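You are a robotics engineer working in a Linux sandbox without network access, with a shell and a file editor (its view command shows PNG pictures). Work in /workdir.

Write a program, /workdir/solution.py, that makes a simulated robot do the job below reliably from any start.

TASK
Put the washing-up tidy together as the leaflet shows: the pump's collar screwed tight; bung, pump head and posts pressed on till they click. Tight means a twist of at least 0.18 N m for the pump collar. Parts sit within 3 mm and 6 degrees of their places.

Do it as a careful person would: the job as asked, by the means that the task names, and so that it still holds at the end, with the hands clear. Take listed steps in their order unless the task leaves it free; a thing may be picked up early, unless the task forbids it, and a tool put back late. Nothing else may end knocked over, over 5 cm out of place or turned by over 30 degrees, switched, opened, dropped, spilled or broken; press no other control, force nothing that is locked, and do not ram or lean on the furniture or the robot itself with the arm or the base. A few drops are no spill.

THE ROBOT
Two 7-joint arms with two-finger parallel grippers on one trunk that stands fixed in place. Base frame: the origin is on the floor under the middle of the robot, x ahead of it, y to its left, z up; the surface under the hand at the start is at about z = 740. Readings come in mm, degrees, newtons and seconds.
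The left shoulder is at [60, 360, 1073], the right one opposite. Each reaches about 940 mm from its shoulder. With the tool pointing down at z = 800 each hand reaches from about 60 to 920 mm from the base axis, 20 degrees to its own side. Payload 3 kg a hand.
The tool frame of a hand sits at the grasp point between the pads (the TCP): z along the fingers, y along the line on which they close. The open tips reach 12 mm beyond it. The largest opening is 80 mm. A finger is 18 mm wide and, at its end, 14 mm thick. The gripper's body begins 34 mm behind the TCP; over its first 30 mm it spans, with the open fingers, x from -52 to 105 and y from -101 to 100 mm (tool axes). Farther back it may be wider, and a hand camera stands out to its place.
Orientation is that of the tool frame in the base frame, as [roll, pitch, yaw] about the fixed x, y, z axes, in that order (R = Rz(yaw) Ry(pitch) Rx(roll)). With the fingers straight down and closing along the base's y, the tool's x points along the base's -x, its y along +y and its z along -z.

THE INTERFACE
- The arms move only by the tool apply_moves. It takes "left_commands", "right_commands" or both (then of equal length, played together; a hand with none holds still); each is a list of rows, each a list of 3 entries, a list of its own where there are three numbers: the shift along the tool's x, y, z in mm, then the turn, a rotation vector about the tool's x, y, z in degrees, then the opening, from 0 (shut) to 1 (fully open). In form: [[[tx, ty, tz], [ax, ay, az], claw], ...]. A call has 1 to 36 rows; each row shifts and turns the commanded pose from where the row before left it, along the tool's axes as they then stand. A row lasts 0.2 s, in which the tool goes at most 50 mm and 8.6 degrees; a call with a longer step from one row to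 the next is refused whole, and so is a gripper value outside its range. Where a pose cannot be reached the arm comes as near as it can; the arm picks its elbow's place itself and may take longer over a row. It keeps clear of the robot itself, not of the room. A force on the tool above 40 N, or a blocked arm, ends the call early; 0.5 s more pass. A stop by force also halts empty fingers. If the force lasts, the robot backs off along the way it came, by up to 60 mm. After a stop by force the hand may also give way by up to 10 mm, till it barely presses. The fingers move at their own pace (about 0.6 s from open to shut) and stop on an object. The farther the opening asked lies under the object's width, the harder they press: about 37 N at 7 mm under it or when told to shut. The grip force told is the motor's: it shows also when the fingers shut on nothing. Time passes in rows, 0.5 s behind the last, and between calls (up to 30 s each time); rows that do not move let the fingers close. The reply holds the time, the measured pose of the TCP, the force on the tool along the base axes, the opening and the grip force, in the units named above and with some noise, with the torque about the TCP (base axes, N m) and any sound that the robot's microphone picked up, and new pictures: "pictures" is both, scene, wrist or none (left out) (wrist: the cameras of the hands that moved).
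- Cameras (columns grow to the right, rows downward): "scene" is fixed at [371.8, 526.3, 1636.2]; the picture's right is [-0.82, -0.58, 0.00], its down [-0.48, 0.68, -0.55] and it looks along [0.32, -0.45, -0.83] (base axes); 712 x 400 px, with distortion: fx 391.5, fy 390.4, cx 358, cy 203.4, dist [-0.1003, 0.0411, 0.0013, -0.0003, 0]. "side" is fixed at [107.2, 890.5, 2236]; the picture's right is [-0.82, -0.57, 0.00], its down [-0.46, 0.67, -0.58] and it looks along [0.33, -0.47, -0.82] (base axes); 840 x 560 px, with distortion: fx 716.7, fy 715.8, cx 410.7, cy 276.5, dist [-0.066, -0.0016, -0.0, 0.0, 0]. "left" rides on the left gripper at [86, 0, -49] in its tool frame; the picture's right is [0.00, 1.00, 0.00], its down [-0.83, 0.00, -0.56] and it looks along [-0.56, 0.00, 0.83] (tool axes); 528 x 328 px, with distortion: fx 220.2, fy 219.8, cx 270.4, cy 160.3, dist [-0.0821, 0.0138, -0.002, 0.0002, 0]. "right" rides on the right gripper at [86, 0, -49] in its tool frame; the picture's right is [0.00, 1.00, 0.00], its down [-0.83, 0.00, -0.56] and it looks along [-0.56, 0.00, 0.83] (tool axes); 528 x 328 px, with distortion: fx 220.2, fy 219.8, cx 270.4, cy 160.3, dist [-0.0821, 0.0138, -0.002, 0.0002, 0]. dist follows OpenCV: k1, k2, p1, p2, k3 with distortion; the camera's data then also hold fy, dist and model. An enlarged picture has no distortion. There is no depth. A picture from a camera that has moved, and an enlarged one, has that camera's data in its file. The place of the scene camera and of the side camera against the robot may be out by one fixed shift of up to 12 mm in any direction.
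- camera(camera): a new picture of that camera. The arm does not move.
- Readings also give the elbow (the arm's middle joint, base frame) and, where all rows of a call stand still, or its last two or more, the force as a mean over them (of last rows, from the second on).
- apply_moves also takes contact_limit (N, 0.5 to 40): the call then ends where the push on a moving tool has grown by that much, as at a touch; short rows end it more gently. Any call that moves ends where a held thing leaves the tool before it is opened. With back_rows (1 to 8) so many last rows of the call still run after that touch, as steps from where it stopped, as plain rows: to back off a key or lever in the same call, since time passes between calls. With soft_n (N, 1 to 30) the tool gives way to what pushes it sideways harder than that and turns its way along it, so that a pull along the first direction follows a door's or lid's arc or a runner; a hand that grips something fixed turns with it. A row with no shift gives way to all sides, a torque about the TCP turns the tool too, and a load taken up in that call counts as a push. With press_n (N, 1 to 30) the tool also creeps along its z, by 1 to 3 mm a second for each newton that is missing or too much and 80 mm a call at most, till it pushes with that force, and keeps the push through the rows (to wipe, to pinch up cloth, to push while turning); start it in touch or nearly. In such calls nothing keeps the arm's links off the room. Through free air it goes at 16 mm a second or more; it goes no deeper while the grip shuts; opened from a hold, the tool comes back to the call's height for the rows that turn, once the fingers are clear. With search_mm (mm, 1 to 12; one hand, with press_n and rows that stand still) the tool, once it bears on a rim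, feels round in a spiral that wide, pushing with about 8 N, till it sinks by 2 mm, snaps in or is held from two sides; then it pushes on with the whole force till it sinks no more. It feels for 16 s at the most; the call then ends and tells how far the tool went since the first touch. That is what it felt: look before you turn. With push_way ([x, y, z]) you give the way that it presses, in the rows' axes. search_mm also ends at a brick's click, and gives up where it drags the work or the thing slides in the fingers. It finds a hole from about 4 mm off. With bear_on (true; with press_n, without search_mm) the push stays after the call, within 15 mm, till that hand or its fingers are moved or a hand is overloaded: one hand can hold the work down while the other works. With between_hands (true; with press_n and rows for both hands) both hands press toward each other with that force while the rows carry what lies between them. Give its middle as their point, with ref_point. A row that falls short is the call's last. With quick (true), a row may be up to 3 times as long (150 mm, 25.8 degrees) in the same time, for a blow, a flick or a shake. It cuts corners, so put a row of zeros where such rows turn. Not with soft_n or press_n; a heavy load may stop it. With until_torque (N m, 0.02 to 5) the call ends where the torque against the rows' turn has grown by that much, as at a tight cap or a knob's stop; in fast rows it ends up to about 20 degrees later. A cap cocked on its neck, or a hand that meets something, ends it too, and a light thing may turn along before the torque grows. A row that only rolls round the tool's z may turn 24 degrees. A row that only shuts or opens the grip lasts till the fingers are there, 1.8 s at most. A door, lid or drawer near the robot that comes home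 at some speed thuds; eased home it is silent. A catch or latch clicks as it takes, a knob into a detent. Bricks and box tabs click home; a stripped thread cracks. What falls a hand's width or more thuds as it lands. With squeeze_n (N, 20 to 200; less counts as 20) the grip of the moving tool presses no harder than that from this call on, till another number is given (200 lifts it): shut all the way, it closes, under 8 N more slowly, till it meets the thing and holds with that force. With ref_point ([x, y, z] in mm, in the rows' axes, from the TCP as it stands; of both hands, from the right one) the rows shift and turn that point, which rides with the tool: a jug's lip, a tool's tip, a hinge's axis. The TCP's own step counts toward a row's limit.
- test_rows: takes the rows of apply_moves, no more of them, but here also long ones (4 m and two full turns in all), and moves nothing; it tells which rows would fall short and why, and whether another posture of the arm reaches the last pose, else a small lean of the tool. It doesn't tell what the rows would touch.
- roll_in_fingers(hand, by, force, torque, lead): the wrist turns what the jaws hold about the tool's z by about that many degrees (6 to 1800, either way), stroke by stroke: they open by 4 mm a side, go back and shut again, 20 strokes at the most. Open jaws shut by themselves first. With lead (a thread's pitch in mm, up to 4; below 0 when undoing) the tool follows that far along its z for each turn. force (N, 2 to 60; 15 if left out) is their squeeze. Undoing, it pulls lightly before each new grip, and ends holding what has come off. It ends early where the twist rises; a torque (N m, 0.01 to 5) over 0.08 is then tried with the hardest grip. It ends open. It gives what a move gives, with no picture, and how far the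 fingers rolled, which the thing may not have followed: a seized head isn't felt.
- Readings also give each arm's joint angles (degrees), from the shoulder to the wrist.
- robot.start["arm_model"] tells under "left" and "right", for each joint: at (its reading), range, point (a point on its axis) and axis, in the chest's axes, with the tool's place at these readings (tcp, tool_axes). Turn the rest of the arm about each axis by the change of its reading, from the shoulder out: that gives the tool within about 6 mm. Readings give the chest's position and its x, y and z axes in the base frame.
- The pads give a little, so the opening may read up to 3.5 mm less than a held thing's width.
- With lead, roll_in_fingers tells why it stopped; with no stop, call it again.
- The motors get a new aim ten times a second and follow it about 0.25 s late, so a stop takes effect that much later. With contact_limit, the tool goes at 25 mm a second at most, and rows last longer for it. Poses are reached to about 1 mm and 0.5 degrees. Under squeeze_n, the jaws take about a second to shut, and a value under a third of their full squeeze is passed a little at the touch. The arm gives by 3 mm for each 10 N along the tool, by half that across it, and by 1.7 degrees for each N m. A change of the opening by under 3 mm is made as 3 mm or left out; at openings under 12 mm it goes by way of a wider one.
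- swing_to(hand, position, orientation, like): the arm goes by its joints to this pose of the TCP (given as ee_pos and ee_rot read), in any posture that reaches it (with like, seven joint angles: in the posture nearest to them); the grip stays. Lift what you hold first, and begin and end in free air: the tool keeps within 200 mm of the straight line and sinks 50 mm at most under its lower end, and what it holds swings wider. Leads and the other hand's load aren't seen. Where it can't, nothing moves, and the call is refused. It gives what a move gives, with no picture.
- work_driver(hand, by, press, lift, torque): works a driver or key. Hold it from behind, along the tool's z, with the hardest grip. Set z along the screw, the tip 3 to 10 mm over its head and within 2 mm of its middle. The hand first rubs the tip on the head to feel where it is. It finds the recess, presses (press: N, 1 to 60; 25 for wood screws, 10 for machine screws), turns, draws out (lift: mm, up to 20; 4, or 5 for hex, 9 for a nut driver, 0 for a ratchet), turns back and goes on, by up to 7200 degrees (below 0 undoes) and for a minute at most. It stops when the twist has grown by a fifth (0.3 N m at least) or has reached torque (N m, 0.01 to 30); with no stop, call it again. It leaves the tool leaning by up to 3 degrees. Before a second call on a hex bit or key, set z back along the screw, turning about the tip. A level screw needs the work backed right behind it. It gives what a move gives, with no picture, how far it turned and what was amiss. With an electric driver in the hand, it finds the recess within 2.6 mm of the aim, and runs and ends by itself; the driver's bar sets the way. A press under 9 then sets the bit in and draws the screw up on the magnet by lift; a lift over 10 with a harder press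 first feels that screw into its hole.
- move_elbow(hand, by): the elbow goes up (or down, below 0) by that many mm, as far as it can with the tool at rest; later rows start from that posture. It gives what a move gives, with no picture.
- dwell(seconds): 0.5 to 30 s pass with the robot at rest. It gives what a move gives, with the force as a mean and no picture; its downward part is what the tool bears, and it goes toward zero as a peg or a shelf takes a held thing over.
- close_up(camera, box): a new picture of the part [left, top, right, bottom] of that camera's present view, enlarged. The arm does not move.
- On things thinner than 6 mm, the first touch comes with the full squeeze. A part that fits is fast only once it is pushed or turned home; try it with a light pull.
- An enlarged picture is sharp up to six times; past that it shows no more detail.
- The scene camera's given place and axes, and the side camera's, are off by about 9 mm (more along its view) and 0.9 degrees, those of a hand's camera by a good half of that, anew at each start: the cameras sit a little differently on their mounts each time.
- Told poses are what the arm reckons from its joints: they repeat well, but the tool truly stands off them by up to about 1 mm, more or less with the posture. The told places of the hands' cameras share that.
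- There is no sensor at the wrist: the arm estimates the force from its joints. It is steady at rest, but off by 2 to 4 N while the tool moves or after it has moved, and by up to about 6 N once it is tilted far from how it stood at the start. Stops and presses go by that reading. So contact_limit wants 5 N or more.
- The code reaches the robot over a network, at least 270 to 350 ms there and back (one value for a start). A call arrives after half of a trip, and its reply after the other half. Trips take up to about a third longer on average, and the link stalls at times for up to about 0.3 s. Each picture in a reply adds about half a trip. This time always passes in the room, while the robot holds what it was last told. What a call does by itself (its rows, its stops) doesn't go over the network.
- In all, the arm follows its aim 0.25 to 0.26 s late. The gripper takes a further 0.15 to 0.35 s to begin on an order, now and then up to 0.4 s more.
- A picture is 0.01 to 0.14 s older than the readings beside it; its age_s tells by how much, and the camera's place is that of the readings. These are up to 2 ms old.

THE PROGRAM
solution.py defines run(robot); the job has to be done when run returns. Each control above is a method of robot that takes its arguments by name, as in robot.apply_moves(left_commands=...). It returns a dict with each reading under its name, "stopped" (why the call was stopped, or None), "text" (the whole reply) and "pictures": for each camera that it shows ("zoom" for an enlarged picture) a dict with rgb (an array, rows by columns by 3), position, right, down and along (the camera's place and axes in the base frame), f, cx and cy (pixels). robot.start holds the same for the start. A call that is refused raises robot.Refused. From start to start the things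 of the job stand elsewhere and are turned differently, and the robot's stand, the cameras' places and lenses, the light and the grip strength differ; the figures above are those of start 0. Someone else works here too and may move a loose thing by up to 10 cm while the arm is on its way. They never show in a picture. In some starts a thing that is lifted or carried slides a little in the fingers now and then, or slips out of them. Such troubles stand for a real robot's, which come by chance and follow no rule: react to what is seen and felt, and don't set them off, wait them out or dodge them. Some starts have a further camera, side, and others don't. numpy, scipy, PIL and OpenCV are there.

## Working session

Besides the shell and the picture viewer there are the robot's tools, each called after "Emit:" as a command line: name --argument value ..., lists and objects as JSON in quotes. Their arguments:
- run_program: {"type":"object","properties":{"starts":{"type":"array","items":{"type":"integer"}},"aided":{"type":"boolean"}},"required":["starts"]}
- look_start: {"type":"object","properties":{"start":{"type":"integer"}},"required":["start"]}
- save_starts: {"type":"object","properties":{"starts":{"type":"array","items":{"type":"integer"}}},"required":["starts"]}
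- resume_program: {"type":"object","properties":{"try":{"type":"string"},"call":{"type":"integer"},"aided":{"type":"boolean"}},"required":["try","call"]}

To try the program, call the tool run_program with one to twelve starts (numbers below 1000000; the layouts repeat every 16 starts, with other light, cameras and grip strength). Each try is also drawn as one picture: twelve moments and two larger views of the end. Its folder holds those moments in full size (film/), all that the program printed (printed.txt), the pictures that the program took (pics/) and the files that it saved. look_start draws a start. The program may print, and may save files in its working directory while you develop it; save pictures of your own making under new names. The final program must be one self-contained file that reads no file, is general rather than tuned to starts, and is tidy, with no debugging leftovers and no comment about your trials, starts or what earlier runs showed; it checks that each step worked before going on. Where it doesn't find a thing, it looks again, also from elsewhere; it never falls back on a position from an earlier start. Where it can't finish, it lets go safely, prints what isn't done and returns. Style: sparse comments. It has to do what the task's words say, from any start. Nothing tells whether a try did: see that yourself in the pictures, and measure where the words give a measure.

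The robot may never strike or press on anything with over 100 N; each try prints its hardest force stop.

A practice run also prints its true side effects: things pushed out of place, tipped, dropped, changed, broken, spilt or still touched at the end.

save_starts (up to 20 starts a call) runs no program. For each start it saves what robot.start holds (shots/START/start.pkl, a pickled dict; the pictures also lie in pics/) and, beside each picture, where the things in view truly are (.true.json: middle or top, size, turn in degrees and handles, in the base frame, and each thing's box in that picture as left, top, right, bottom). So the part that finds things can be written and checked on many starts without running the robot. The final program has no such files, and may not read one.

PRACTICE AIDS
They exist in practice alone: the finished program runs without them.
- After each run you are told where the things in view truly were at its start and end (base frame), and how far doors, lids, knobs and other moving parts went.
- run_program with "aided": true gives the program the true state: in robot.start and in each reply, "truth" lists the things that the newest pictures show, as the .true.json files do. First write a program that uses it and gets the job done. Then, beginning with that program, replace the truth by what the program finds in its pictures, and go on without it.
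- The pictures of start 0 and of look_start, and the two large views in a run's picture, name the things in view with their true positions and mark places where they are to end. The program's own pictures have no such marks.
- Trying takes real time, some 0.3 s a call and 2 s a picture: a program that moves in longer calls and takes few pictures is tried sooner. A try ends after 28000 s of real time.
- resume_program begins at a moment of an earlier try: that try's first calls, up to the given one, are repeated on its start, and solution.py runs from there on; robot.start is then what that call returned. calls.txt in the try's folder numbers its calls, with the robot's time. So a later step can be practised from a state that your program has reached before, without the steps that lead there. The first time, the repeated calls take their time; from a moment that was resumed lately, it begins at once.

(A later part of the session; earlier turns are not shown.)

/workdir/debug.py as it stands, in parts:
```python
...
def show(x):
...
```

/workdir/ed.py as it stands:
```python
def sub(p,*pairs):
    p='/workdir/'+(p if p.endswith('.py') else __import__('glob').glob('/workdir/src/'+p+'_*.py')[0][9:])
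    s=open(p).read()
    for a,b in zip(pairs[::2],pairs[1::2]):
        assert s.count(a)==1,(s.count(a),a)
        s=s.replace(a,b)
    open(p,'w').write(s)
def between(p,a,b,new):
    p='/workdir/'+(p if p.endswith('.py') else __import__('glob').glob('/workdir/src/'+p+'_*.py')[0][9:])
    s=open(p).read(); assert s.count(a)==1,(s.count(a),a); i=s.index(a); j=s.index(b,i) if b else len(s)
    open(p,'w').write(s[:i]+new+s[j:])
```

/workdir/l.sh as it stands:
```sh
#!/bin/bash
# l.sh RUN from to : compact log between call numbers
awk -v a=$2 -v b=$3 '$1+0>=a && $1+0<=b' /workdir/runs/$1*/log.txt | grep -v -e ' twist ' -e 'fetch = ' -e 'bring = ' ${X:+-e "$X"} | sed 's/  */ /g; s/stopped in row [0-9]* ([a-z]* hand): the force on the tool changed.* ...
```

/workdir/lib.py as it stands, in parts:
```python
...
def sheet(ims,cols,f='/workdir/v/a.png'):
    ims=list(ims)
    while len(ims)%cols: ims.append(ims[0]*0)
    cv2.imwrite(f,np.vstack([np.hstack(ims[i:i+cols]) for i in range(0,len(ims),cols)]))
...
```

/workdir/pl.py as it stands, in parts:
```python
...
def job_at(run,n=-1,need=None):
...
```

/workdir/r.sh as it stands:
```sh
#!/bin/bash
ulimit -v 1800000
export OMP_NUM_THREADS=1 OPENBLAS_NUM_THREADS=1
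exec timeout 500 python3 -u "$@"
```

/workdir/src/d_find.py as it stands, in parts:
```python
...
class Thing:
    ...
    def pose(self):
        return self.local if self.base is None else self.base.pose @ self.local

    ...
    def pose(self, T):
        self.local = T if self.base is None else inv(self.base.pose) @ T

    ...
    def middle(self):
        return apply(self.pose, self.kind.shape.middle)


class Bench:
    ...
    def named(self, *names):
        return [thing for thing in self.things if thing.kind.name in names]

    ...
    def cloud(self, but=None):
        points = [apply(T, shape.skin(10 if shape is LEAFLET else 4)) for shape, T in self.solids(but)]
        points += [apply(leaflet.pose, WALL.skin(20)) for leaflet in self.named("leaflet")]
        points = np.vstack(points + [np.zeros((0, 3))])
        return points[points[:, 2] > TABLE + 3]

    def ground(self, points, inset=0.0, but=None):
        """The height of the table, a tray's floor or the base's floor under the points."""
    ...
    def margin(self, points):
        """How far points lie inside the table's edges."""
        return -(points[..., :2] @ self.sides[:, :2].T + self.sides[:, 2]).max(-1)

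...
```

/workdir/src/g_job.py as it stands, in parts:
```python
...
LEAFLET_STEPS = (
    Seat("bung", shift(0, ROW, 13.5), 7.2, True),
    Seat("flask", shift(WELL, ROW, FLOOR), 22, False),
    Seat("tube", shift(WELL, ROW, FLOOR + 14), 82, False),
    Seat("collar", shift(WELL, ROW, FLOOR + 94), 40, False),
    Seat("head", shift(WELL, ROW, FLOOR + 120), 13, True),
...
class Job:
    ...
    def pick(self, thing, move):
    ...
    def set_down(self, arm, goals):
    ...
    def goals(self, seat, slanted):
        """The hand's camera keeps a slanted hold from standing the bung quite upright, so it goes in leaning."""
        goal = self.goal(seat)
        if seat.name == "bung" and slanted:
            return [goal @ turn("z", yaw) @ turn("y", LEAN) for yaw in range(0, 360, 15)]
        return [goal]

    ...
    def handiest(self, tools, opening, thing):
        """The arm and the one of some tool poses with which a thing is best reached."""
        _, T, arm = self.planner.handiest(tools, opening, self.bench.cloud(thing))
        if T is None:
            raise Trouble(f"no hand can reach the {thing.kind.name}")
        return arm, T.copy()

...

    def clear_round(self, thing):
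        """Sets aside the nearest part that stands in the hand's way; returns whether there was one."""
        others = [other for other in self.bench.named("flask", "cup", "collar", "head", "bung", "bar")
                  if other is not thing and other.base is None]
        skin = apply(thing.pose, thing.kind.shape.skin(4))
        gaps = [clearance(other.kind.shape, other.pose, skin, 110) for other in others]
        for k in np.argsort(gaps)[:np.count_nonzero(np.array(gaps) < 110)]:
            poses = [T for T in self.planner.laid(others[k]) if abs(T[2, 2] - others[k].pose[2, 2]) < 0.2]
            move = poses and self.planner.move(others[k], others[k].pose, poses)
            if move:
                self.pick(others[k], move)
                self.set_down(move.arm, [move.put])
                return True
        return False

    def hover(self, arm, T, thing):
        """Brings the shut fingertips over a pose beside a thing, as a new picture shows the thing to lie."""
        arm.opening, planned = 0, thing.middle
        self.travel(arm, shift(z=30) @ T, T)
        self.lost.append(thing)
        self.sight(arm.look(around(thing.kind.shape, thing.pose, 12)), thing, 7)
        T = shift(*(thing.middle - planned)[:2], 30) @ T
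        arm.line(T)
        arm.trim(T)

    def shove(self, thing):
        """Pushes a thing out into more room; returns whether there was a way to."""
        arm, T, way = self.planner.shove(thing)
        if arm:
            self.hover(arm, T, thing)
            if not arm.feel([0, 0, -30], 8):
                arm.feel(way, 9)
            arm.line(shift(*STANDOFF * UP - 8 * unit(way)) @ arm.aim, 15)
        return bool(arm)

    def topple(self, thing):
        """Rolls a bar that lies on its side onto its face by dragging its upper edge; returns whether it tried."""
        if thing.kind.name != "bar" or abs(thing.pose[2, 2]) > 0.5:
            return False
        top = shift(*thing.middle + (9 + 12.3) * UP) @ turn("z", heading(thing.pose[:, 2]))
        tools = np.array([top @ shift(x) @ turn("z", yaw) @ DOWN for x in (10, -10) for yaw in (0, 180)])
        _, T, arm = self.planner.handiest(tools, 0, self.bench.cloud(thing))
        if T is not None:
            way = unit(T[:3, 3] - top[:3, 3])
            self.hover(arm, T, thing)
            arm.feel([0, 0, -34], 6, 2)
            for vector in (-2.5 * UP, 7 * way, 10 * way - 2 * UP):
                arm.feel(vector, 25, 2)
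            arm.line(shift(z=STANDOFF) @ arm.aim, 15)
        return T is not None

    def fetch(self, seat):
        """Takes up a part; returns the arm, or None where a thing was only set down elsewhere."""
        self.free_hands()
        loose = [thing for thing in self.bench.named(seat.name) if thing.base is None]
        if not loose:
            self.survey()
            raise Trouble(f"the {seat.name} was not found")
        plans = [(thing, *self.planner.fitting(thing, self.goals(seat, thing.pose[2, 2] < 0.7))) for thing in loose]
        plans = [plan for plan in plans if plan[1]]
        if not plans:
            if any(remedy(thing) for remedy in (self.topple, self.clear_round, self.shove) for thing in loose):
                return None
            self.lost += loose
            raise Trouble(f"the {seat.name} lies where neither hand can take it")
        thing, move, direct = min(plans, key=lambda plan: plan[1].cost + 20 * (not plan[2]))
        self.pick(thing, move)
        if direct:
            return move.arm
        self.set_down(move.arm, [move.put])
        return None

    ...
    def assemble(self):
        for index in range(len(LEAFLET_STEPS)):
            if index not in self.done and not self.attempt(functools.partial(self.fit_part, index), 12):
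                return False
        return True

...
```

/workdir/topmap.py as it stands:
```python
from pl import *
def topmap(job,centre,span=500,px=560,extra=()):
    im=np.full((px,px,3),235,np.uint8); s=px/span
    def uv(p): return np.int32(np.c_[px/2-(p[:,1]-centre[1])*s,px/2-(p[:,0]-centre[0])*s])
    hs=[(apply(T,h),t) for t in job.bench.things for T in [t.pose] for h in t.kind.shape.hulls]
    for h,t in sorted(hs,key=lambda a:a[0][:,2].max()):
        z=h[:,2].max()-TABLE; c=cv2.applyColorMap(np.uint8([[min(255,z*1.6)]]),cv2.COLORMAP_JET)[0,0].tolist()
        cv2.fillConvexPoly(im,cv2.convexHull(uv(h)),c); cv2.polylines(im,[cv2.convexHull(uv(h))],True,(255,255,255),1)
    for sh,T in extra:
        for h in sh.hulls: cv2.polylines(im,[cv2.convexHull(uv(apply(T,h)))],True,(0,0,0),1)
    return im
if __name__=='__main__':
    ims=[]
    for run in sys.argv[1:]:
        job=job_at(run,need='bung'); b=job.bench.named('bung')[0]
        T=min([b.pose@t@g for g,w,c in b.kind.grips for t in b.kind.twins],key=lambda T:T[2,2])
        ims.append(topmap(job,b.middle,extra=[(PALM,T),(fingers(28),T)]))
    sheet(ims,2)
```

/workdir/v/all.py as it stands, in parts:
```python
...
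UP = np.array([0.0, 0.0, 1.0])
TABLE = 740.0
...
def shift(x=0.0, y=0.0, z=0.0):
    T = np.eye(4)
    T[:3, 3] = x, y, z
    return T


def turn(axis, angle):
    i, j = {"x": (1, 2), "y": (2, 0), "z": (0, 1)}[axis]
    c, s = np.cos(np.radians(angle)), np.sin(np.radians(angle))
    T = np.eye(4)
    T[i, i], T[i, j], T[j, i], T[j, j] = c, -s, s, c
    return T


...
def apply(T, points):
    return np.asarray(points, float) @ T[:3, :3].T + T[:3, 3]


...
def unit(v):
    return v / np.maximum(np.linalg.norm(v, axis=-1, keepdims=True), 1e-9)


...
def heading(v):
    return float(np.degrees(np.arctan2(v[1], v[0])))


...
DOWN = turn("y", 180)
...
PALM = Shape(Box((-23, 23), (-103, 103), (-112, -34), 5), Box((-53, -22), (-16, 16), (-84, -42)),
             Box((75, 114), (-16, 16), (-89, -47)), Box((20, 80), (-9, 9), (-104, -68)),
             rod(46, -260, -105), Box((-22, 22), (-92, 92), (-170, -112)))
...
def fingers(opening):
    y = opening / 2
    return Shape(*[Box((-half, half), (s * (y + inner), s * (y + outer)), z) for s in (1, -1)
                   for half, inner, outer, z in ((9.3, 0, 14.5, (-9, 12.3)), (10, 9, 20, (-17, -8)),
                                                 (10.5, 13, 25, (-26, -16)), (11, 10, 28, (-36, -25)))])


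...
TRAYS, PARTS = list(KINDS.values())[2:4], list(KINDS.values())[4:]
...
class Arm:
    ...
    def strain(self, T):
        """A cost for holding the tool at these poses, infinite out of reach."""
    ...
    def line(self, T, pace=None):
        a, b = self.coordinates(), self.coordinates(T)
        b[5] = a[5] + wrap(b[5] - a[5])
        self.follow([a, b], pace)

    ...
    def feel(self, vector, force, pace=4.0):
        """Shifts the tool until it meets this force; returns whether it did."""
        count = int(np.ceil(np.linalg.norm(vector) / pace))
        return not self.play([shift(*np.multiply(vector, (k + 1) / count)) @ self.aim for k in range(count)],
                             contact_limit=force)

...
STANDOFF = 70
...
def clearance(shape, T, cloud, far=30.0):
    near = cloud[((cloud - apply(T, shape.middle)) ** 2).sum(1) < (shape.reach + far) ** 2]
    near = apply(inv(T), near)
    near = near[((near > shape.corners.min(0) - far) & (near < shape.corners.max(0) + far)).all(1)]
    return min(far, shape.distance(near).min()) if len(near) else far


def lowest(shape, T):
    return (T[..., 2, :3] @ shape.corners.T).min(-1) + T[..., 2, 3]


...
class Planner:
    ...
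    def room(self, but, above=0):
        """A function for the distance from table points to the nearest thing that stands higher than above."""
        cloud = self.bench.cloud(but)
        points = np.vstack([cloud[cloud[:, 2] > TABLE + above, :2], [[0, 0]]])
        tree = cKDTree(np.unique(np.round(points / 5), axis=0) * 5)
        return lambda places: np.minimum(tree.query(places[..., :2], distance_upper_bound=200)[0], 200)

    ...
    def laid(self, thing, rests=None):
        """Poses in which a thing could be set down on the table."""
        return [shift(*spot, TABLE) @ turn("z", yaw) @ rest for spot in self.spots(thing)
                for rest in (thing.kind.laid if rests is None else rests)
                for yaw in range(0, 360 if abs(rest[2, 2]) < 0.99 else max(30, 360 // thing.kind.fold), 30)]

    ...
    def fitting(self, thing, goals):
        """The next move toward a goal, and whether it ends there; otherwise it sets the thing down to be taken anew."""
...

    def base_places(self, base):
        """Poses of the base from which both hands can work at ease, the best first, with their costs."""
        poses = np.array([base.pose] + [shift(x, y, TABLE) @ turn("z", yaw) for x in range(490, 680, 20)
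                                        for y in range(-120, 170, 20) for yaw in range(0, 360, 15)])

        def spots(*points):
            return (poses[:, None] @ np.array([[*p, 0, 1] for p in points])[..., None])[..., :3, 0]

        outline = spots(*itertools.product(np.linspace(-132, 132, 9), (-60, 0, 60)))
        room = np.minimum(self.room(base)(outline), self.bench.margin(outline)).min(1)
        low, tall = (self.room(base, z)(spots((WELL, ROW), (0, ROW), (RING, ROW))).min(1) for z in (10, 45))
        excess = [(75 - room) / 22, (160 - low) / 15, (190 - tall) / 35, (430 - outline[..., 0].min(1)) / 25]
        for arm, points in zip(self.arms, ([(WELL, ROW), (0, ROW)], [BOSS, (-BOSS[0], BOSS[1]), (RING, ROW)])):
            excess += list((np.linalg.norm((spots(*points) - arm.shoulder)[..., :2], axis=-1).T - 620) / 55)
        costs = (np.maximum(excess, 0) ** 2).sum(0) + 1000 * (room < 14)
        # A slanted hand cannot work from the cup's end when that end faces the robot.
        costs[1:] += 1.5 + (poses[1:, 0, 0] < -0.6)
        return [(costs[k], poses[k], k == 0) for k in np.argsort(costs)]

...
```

```bash
cd /workdir && n=$(grep 'DROPPED divider' runs/039_start27/log.txt | awk '{print $1}'); X='~ apply' ./l.sh 039_start27 $n 2000 150 | grep -e ' pick ' -e 'fitting' -e TROUB -e search -e 'sight = .* divider' -e set_down | grep -v 'pick =' | cut -c1-150 | head -40; grep -e 'height = .*cup' -e 'base is not' -e 'missed' runs/039*/log.txt | sed 's/  */ /g' | cut -c1-170; cat > t3.py <<'EOF'
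from topmap import *
ims=[]
for run,name in(('039_start20','bar'),('039_start27','divider')):
    job=job_at(run,need=name); b=min(job.bench.named(name),key=lambda t:t.middle[2]); print(show(b))
    ims.append(topmap(job,b.middle,600))
sheet(ims,2)
EOF
./r.sh t3.py
```

```text
646 1315 TROUBLE the divider slipped out of the fingers
655 1331 search = (1.24 <595.7 -36.9 742.0 t86.7 y98.4>) divider 
655 1331 fitting = (Move(17.7 right w62 <706.5 -230.1 801.0 t58.0 y-79.3> -> <449.3 -222.1 741.9 t86.0 y60.0>) False) [3s]
655 1331 fitting = (None True) 
655 1331 pick divider<708.5 -240.8 745.0 t0.0 y-79.3> Move(17.7 right w62 <706.5 -230.1 801.0 t58.0 y-79.3> -> <449.3 -222.1 741.9 t86.0 y60.0>)
660 1347 sight = True divider<709.4 -240.6 745.0 t0.0 y-78.9> truth-est [-0.4 -0.5 0.6] tilt 0 dyaw -0.1 
669 1363 set_down right (<449.3 -222.1 741.9 t86.0 y60.0>)
678 1381 sight = True divider<449.3 -222.2 742.0 t86.0 y58.2> truth-est [ 0.4 -0.1 -0.2] tilt 85 dyaw 1.8 
678 1381 fitting = (Move(13.7 left w62 <476.3 -174.2 756.7 t28.0 y60.5> -> <476.2 126.4 753.0 t0.0 y90.1>) True) 
678 1381 fitting = (None True) 
678 1381 pick divider<449.3 -222.2 742.0 t86.0 y58.2> Move(13.7 left w62 <476.3 -174.2 756.7 t28.0 y60.5> -> <476.2 126.4 753.0 t0.0 y90.1>)
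685 1404 sight = True divider<448.9 -223.8 741.9 t85.9 y58.0> truth-est [ 0.6 1.6 -0.2] tilt 85 dyaw 2.0 
707 1442 fitting = (None True) 
707 1442 pick cup<676.2 -49.6 740.0 t0.0 y7.5> Move(0.0 left w52 <676.2 -49.6 802.0 t0.0 y52.5> -> <675.0 150.0 740.0 t0.0 y135.0>)
719 1463 set_down left (<675.0 150.0 740.0 t0.0 y135.0>)
727 1479 fitting = (None True) 
727 1479 pick bar<621.3 -217.2 752.0 t0.4 y100.9> Move(3.1 right w18 <629.1 -258.4 768.6 t10.1 y-79.1> -> <480.0 -330.0 740.0 t0.0 y0.0>)
741 1506 set_down right (<480.0 -330.0 740.0 t0.0 y0.0>)
749 1520 fitting = (None True) 
749 1520 pick cup<676.0 150.5 740.1 t0.2 y134.9> Move(0.0 left w52 <676.0 150.3 802.1 t0.2 y59.9> -> <675.0 150.0 740.0 t0.0 y-105.0>)
763 1546 set_down left (<675.0 150.0 740.0 t0.0 y-105.0>)
771 1561 fitting = (None True) 
771 1561 pick cup<675.0 149.7 740.1 t0.2 y-105.2> Move(0.0 left w52 <675.1 149.9 802.1 t0.2 y74.8> -> <675.0 150.0 740.0 t0.0 y0.0>)
783 1583 set_down left (<675.0 150.0 740.0 t0.0 y0.0>)
791 1594 fitting = (None True) 
791 1594 pick cup<675.3 149.2 740.1 t0.2 y-120.3> Move(0.0 left w52 <675.2 149.4 802.1 t0.2 y59.7> -> <675.0 150.0 740.0 t0.0 y0.0>)
803 1612 set_down left (<675.0 150.0 740.0 t0.0 y0.0>)
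811 1623 fitting = (None True) 
811 1623 pick cup<673.8 149.6 740.2 t0.3 y-120.3> Move(0.0 left w52 <673.6 149.8 802.2 t0.3 y59.7> -> <675.0 150.0 740.0 t0.0 y0.0>)
823 1642 set_down left (<675.0 150.0 740.0 t0.0 y0.0>)
831 1656 fitting = (None True) 
831 1656 pick cup<675.1 150.4 740.0 t0.1 y-0.3> Move(0.0 left w52 <675.0 150.5 802.2 t0.1 y179.7> -> <675.0 150.0 739.5 t0.0 y0.0>)
840 1669 search = (1.20 <675.4 150.0 817.7 t0.0 y7.5>) cup 
840 1669 TROUBLE the cup was not where it had been seen
840 1669 fitting = (None True) 
840 1669 pick cup<675.4 150.0 817.7 t0.0 y7.5> Move(0.0 left w52 <675.4 150.0 804.7 t0.0 y142.5> -> <675.0 150.0 817.7 t0.0 y-15.0>)
843 1676 TROUBLE the cup has to be taken another way
843 1676 fitting = (None True) 
843 1676 pick cup<675.1 150.3 740.0 t0.0 y7.5> Move(0.0 left w52 <675.1 150.3 802.0 t0.0 y52.5> -> <675.0 150.0 740.0 t0.0 y135.0>)
855 1699 set_down left (<675.0 150.0 740.0 t0.0 y135.0>)
runs/039_start20/log.txt: 711 1427 height = 0.17 cup<441.9 169.0 753.2 t0.0 y165.3> m 0.90 truth-est [ 1.2 1. -0. ] tilt 0 dyaw -6.3 
runs/039_start20/log.txt: 868 1757 TROUBLE the base is not where it was
runs/039_start20/log.txt: 883 1796 TROUBLE the base is not where it was
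runs/039_start20/log.txt: 932 1903 TROUBLE the hand missed the bar
runs/039_start23/log.txt: 698 1385 height = 0.06 cup<492.8 162.2 753.1 t0.1 y-44.4> m 0.91 truth-est [-0.7 -0.2 0.1] tilt 0 dyaw 2.4 
runs/039_start27/log.txt: 79 138 TROUBLE the hand missed the base
runs/039_start27/log.txt: 550 1113 TROUBLE the hand missed the head
bar<550.2 -13.8 745.7 t2.7 y20.8>
divider<595.7 -36.9 742.0 t86.7 y98.4>
```

View /workdir/v/a.png

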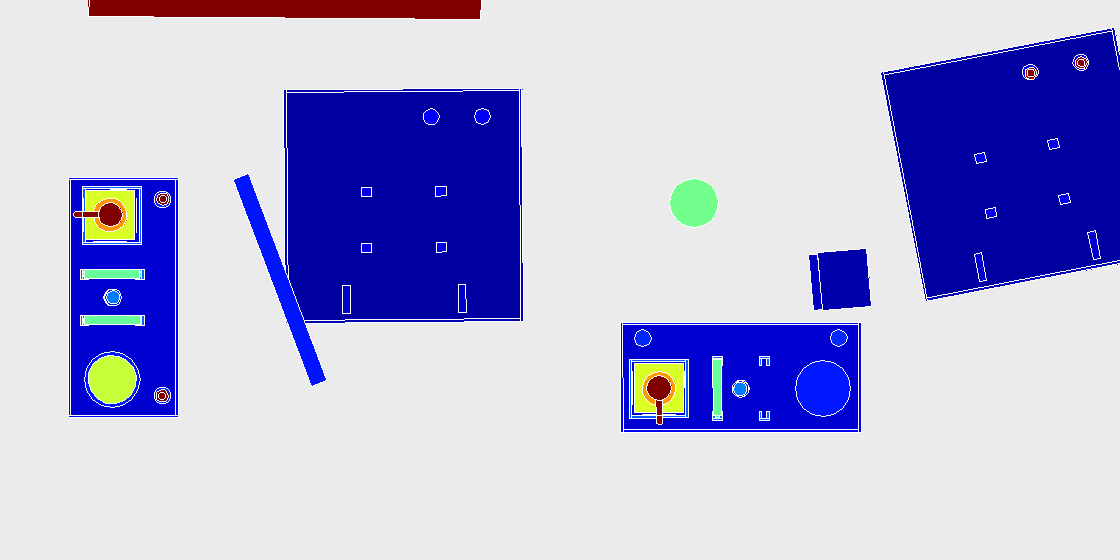

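```bash
cd /workdir && ./l.sh 039_start27 55 82 170 | grep -v -e '^58 .*search' | tail -14; echo; ./l.sh 039_start20 850 935 170 | grep -v -e fit_part -e 'bring ' | head -50
```

```text
58 72 survey = None 
58 72 centre_base
58 72 pick base<685.6 154.0 740.0 t0.0 y146.5> Move(5.1 left w69 <713.1 150.3 775.0 t10.0 y146.5> -> <490.0 100.0 740.0 t0.0 y-90.0>)
63 111 refit base 0.78/0.83 moved [ 0.6 -0.1 0. 0. 0. 0. ]
63 111 sight = True base<685.2 154.4 740.0 t0.0 y146.5> truth-est [-0.2 -0.4 -0.5] tilt 0 dyaw 0.5 
65 116 ~ apply 9 [716.4 148.5 801.9] F [0.6, 0.8, 0.5] T 0.0 w 79.9 
70 122 ~ apply 9 [713.3 150.2 775.9] F [0.4, 0.9, 1.2] T -0.02 w 79.9 
73 128 seek base<685.2 154.4 740.0 t0.0 y146.5>
79 138 search = (1.03 <630.5 154.1 740.0 t0.0 y146.1>) base [2s]
79 138 TROUBLE the hand missed the base
79 138 centre_base
79 138 pick base<630.5 154.1 740.0 t0.0 y146.1> Move(5.1 left w69 <658.0 150.2 775.0 t10.0 y146.1> -> <490.0 100.0 740.0 t0.0 y-90.0>)
82 145 refit base 0.79/0.80 moved [ 1.3 -0.3 0. 0. 0. 0.3]
82 145 sight = True base<629.6 155.1 740.0 t0.0 y146.5> truth-est [-0.6 -0.1 -0.5] tilt 0 dyaw 0.5 

850 1719 refit post 0.62/0.46 moved [ 7. 0. 1.4 -0. -0.1 0.2]
850 1719 sight = True post<370.3 336.7 746.4 t89.9 y89.9> truth-est [ 0.2 1.5 -0.6] tilt 90 dyaw 1.1 
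850 1719 fetch post
850 1719 fitting = (Move(9.2 left w13 <505.3 336.4 756.9 t44.9 y179.9> -> <425.6 116.5 754.5 t0.0 y-44.9>) True) 
850 1719 pick post<370.3 336.7 746.4 t89.9 y89.9> Move(9.2 left w13 <505.3 336.4 756.9 t44.9 y179.9> -> <425.6 116.5 754.5 t0.0 y-44.9>)
855 1731 refit post 0.68/0.31 moved [-2.8 -0. -0.6 -0. 0.2 0. ]
855 1731 sight = True post<369.7 333.9 746.4 t89.9 y90.2> truth-est [ 0.8 3.9 -0.6] tilt 90 dyaw 0.8 
857 1736 ~ apply 9 [525.7 334.8 776.7] F [-0.4, -4.3, -2.0] T -0.02 w 27.3 
862 1743 ~ apply 9 [504. 333.6 756.8] F [1.2, -2.7, -2.8] T -0.03 w 27.3 
864 1747 pick = None w 11.7 j [-29 44 33 110 -19 79 17] 
864 1747 insert left post
868 1757 inspect = v141 post<427.9 114.2 791.0 t1.2 y-45.0> held [ 2.4 -0.3 0.1 -0.1 -1.1 0. ] m 0.89 truth-est [ 0.4 -0.3 0.5] tilt 1 dyaw 1.0 
868 1757 refit base 0.59/0.00 moved [-2.6 0.8 0. 0. 0. 0.1]
868 1757 sight = False base<530.5 158.7 740.0 t0.0 y-179.9> truth-est [ 2.5 -1.7 -0.5] tilt 0 dyaw -0.1 
868 1757 TROUBLE the base is not where it was
868 1757 seek base<530.5 158.7 740.0 t0.0 y-179.9>
878 1778 search = (0.88 <531.4 154.1 740.0 t0.0 y179.8>) base [4s]
878 1778 insert left post
883 1796 inspect = v144 post<427.0 112.0 790.7 t0.0 y-45.0> held [ 2.2 -0.8 -0.2 -0.1 -1.1 -0. ] m 0.91 truth-est [ 0. -0. 0.8] tilt 0 dyaw 1.0 
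883 1796 refit base 0.65/0.00 moved [-1.5 -1.9 0. 0. 0. -0.6]
883 1796 sight = False base<531.4 154.1 740.0 t0.0 y179.8> truth-est [ 1.6 2.9 -0.5] tilt 0 dyaw 0.2 
883 1796 TROUBLE the base is not where it was
883 1796 seek base<531.4 154.1 740.0 t0.0 y179.8>
893 1817 search = (0.85 <531.7 154.1 740.0 t0.0 y180.0>) base [4s]
893 1817 insert left post
898 1835 inspect = v147 post<426.7 111.3 790.9 t0.3 y-44.7> held [ 1.6 -1. 0.1 -0.2 -0.9 -0. ] m 0.89 truth-est [-0.1 -0.1 0.6] tilt 1 dyaw 0.7 
898 1835 refit base 0.62/0.00 moved [-1.2 -2.3 0. 0. 0. -0.9]
898 1835 sight = True base<531.7 154.1 740.0 t0.0 y180.0> truth-est [ 1.3 2.9 -0.5] tilt 0 dyaw 0.0 
900 1839 ~ apply 8 [434.4 119.5 904.1] F [1.0, -1.7, -2.5] T 0.23 w 11.7 
905 1846 ~ apply 11 [435.2 120. 889. ] F [0.3, -0.8, -1.0] T 0.07 w 11.7 TOUCH
905 1846 press left 3.09 28
906 1849 ~ apply 28 [435.4 120.3 883.3] F [-2.0, 2.4, 17.6] T 0.21 w 11.7 snap 
907 1850 press = True 
907 1850 insert = True 
909 1854 secure 9
910 1854 height = -1.10 post<426.7 112.2 753.4 t0.2 y-44.2> m 0.89 truth-est [1.5 1.6 1.1] tilt 0 dyaw 1.2 
910 1854 fetch bar
910 1854 fitting = (Move(2.1 left w18 <596.7 -12.5 764.6 t2.2 y25.7> -> <531.7 112.1 903.0 t0.0 y180.0>) True) 
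910 1854 pick bar<559.1 -31.2 747.9 t2.2 y25.7> Move(2.1 left w18 <596.7 -12.5 764.6 t2.2 y25.7> -> <531.7 112.1 903.0 t0.0 y180.0>)
913 1868 swing [-140.8, 35.1, 131.8, 136.4, -27.0, 70.6, 6.0] [-6.0, -22.6, -9.4, 137.5, -3.9, 64.9, -12.7]
913 1868 ~ swing [ 469.8 480. 1100.4] F [0.3, -1.6, -2.3] T 0.12 w 31.7 
917 1877 refit bar 0.56/0.16 moved [ 0.8 1.9 0. -0.9 -3. -4.6]
917 1877 sight = True bar<559.0 -29.2 747.9 t4.5 y21.2> truth-est [-7.6 15. 0.1] tilt 10 dyaw -0.2 
919 1882 ~ apply 9 [595.5 -12.9 795.1] F [0.6, -2.2, 0.0] T 0.38 w 31.7 
924 1889 ~ apply 9 [597.2 -13.4 772. ] F [-1.9, -0.6, 1.5] T 0.38 w 31.7 TOUCH
926 1892 seek bar<559.0 -29.2 747.9 t4.5 y21.2>
932 1903 search = (1.07 <550.2 -13.8 745.7 t2.7 y20.8>) bar [3s]
932 1903 TROUBLE the hand missed the bar
932 1903 fetch bar
932 1903 fitting = (Move(3.0 left w18 <511.7 -28.5 764.1 t12.7 y-159.2> -> <531.7 112.1 903.0 t0.0 y-0.0>) True) 
```

```bash
cd /workdir && cat > e1.py <<'EOF'
from ed import *
between('f', '''    def shove(self, thing):''', '''    def base_places(''', '''    def shove(self, thing):
        """The arm, the tool pose and the shift with which shut fingers push or drag a thing into the most room."""
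        skin, rest = apply(thing.pose, thing.kind.shape.skin(4)), self.bench.cloud(thing)
        floor, some = self.bench.ground(thing.middle), skin[::1 + len(skin) // 150]
        rest = rest[(rest[:, 2] > floor + 1.5) & (np.linalg.norm(rest - thing.middle, axis=1) < 500)]
        low, tall = self.room(thing, floor + 1.5 - TABLE), self.room(thing, 35)
        top = skin[np.linalg.norm((skin - thing.middle)[:, :2], axis=1) < 12, 2].max(initial=floor + 3)
        hands = np.array([turn("z", yaw) @ turn("y", pitch) @ DOWN
                          for yaw in range(0, 360, 30) for pitch in (0, 22, -22, 44, -44)])
        hands[:, 2, 3] = -lowest(fingers(0), hands)

        def worth(way):
            gaps = [low(some + f * way).min() for f in np.linspace(0, 1, 11)]
            end = thing.middle + way
            if min(gaps) < min(gaps[0] - 1.5, 12) or self.bench.margin(end) < 90:
                return -np.inf
            return min(gaps[-1], 35) + min(tall(end), 170) / 3 - np.linalg.norm(end[:2] - [560, 0]) / 12

        ways = [turn("z", yaw)[:3, 0] * length for yaw in range(0, 360, 20) for length in (30, 70, 110)]
        for way in sorted((way for way in ways if worth(way) > -np.inf), key=worth, reverse=True)[:16]:
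            along, across = (skin - thing.middle) @ unit(way), (skin - thing.middle) @ np.cross(UP, unit(way))
            behind = thing.middle + (along[abs(across) < 17].min() - 21) * unit(way)
            tip = max(floor + 1.6, skin[abs(across) < 8, 2].max() - 5)
            swept = np.vstack([skin] + [rest - f * way for f in np.linspace(0, 1.1, 9)])
            for start, drag in ((shift(*behind[:2], tip), False), (shift(*thing.middle[:2], top + 3), True)):
                _, T, arm = self.handiest(start @ turn("z", heading(way)) @ hands, 0, swept)
                if T is not None and arm.strain(shift(*way) @ T) < np.inf:
                    return arm, T, way if drag else way + 8 * unit(way), drag
        return None

''')
between('g', '''    def clear_round(self, thing):''', '''    def hover(''', '''    def clear_round(self, thing, goals):
        """Sets aside the nearest of the parts that keep the hands from a thing; returns whether there was one."""
        skin, things = apply(thing.pose, thing.kind.shape.skin(4)), self.bench.things
        gaps = {other: clearance(other.kind.shape, other.pose, skin, 110) for other in things
                if other.kind in PARTS and other is not thing and other.base is None}
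        self.bench.things = [other for other in things if gaps.get(other, 110) >= 110]
        helps = self.planner.fitting(thing, goals)[0]
        self.bench.things = things
        for other in sorted((other for other in gaps if helps and gaps[other] < 110), key=gaps.get):
            poses = [T for T in self.planner.laid(other) if np.linalg.norm(T[:3, 3] - thing.middle) > 190]
            move = poses and self.planner.move(other, other.pose, poses)
            if move:
                self.pick(other, move)
                self.set_down(move.arm, [move.put])
                return True
        return False

''')
between('g', '''    def shove(self, thing):''', '''    def topple(''', '''    def shove(self, thing):
        """Pushes or drags a thing out into more room; returns whether there was a way to."""
        plan = self.planner.shove(thing)
        if plan:
            arm, T, way, drag = plan
            self.hover(arm, T, thing)
            touched = arm.feel([0, 0, -38 if drag else -30], 6 if drag else 8, 2)
            if touched and drag:
                arm.feel(-1.5 * UP, 25, 2)
            if touched == drag:
                arm.feel(way, 18 if drag else 9)
            arm.line(shift(*STANDOFF * UP - 8 * unit(way)) @ arm.aim, 15)
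        return bool(plan)

''')
sub('g', '''        plans = [(thing, *self.planner.fitting(thing, self.goals(seat, thing.pose[2, 2] < 0.7))) for thing in loose]
        plans = [plan for plan in plans if plan[1]]
        if not plans:
            if any(remedy(thing) for remedy in (self.topple, self.clear_round, self.shove) for thing in loose):
                return None
''', '''        goals = {thing: self.goals(seat, thing.pose[2, 2] < 0.7) for thing in loose}
        plans = [(thing, *self.planner.fitting(thing, goals[thing])) for thing in loose]
        plans = [plan for plan in plans if plan[1]]
        if not plans:
            if any(self.topple(thing) or self.clear_round(thing, goals[thing]) or self.shove(thing) for thing in loose):
                return None
''', 'functools.partial(self.fit_part, index), 12)', 'functools.partial(self.fit_part, index), 16)')
EOF
./r.sh e1.py; cat > t3.py <<'EOF'
from topmap import *
ims=[]
for run,name,T in(('039_start20','bar',shift(542,63,740)@turn('z',8)),('039_start27','divider',None),('038_start26','flask',None),('038_start26','tube',None)):
    job=job_at(run,need=name); b=min(job.bench.named(name),key=lambda t:t.middle[2])
    if T is not None: b.pose=T
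    seat=[s for s in LEAFLET_STEPS if s.name==name][-1]; t0=time.time()
    print(show(b),show(job.planner.fitting(b,[job.base.pose@seat.place])),time.time()-t0); t0=time.time()
    plan=job.planner.shove(b); print('  shove',show(plan),time.time()-t0)
    ex=[(PALM,plan[1]),(fingers(0),plan[1]),(b.kind.shape,shift(*plan[2])@b.pose)] if plan else []
    ims.append(topmap(job,b.middle,600,460,extra=ex))
sheet(ims,4)
EOF
./r.sh t3.py
```

```text
bar<542.0 63.0 740.0 t0.0 y8.0> (None True) 2.1022047996520996
  shove (right <542.0 63.0 767.3 t0.0 y-110.0> [  5.21 -29.54   0.  ] True) 6.190340995788574
divider<595.7 -36.9 742.0 t86.7 y98.4> (None True) 0.5038464069366455
  shove (left <592.9 -5.7 761.6 t0.0 y100.0> [ 28.19 -10.26   0.  ] True) 3.1781744956970215
flask<897.5 519.3 767.7 t89.3 y162.6> (Move(30.7 left w70 <904.7 542.0 783.4 t42.6 y48.3> -> <470.6 417.2 768.1 t90.0 y30.0>) False) 4.226772308349609
  shove None 0.253201961517334
tube<827.6 464.9 754.3 t87.8 y77.3> (None True) 0.9099314212799072
  shove (left <886.0 451.8 782.8 t44.0 y-60.0> [-110.    0.    0.] True) 2.789634943008423
```

View /workdir/v/a.png

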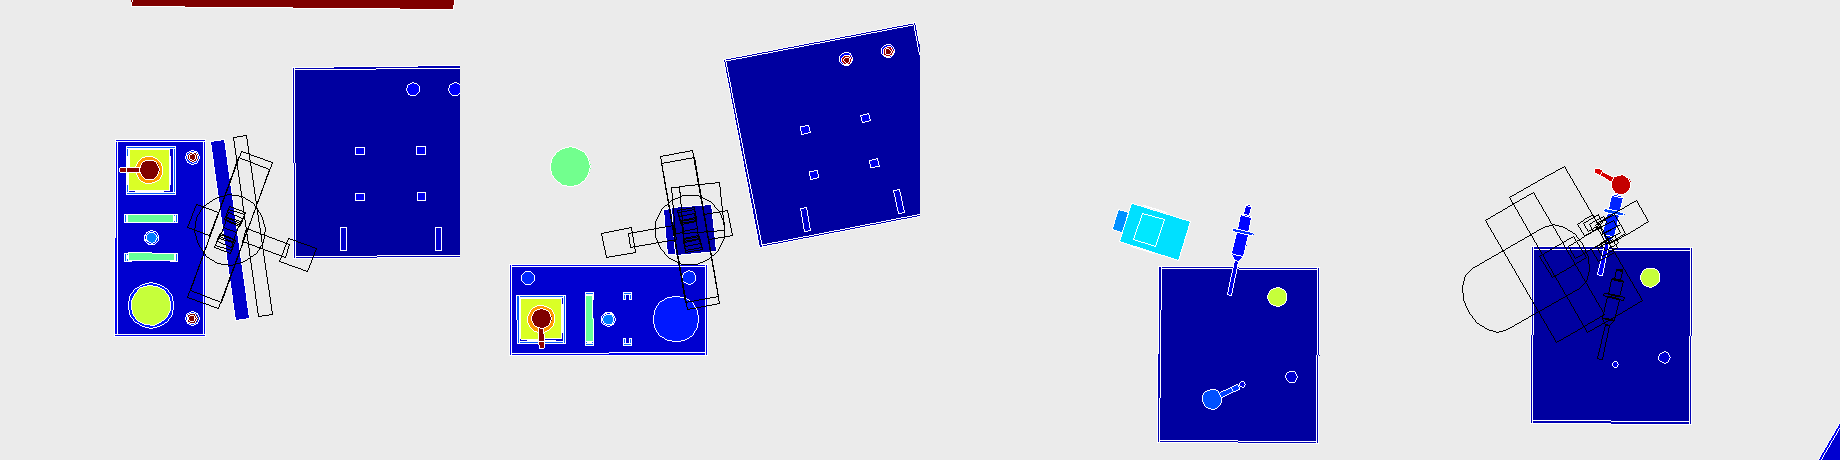

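```bash
cd /workdir && cat build.sh && wc -l src/*.py && cat drop.py && ls runs | tail -8
```

```text
#!/bin/bash
cd /workdir
if [ "$1" = final ]; then cat src/[a-z]_*.py > solution.py; else cat src/[a-z]_*.py debug.py $1 > solution.py; fi
python3 -m py_compile solution.py && wc -l solution.py; rm -rf __pycache__
   282 src/a_geom.py
   194 src/b_models.py
   290 src/c_vision.py
   265 src/d_find.py
   196 src/e_arm.py
   230 src/f_plan.py
   674 src/g_job.py
  2131 total

DROPS = set(range(11))
RNG = np.random.default_rng(int(time.time()))
_insert, _follow = Job.insert, Arm.follow
def insert(self, arm, seat):
    k = [i for i, s in enumerate(LEAFLET_STEPS) if s is seat][0]
    D["drop"] = k in DROPS; DROPS.discard(k)
    try: return _insert(self, arm, seat)
    finally: D["drop"] = False
def follow(self, route, pace=None):
    if not (D.get("drop") and self.load and np.linalg.norm((route[0] - route[-1])[:2]) > 60): return _follow(self, route, pace)
    D["drop"] = False
    poses = [T for a, b in zip(route, route[1:]) for T in self.leg(a, b, 30)]
    f = RNG.uniform(0.15, 0.7); d = np.array([np.linalg.norm(T[:2, 3] - route[0][:2]) for T in poses]); n = max(1, int(np.argmax(d > f * d.max())) - 2)
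    self.play(poses[:max(0, n - 25)]); first = max(0, n - 25)
    rows = self.rows(poses[first:n + 4]); key = self.name + "_commands"
    for r in rows[key][n - first:]: r[2] = min(1, (self.width + 16) / 80)
    self.read(self.robot.apply_moves(**rows, pictures="none")); self.aim = self.at; self.opening = min(80, self.width)
    log("DROPPED", self.load.kind.name, show(self.at))
    self.stopped = "left the tool"; self.check_load()
Job.insert, Arm.follow = insert, follow
036_start31
037_start31
038_start20
038_start26
038_start27
039_start20
039_start23
039_start27
```

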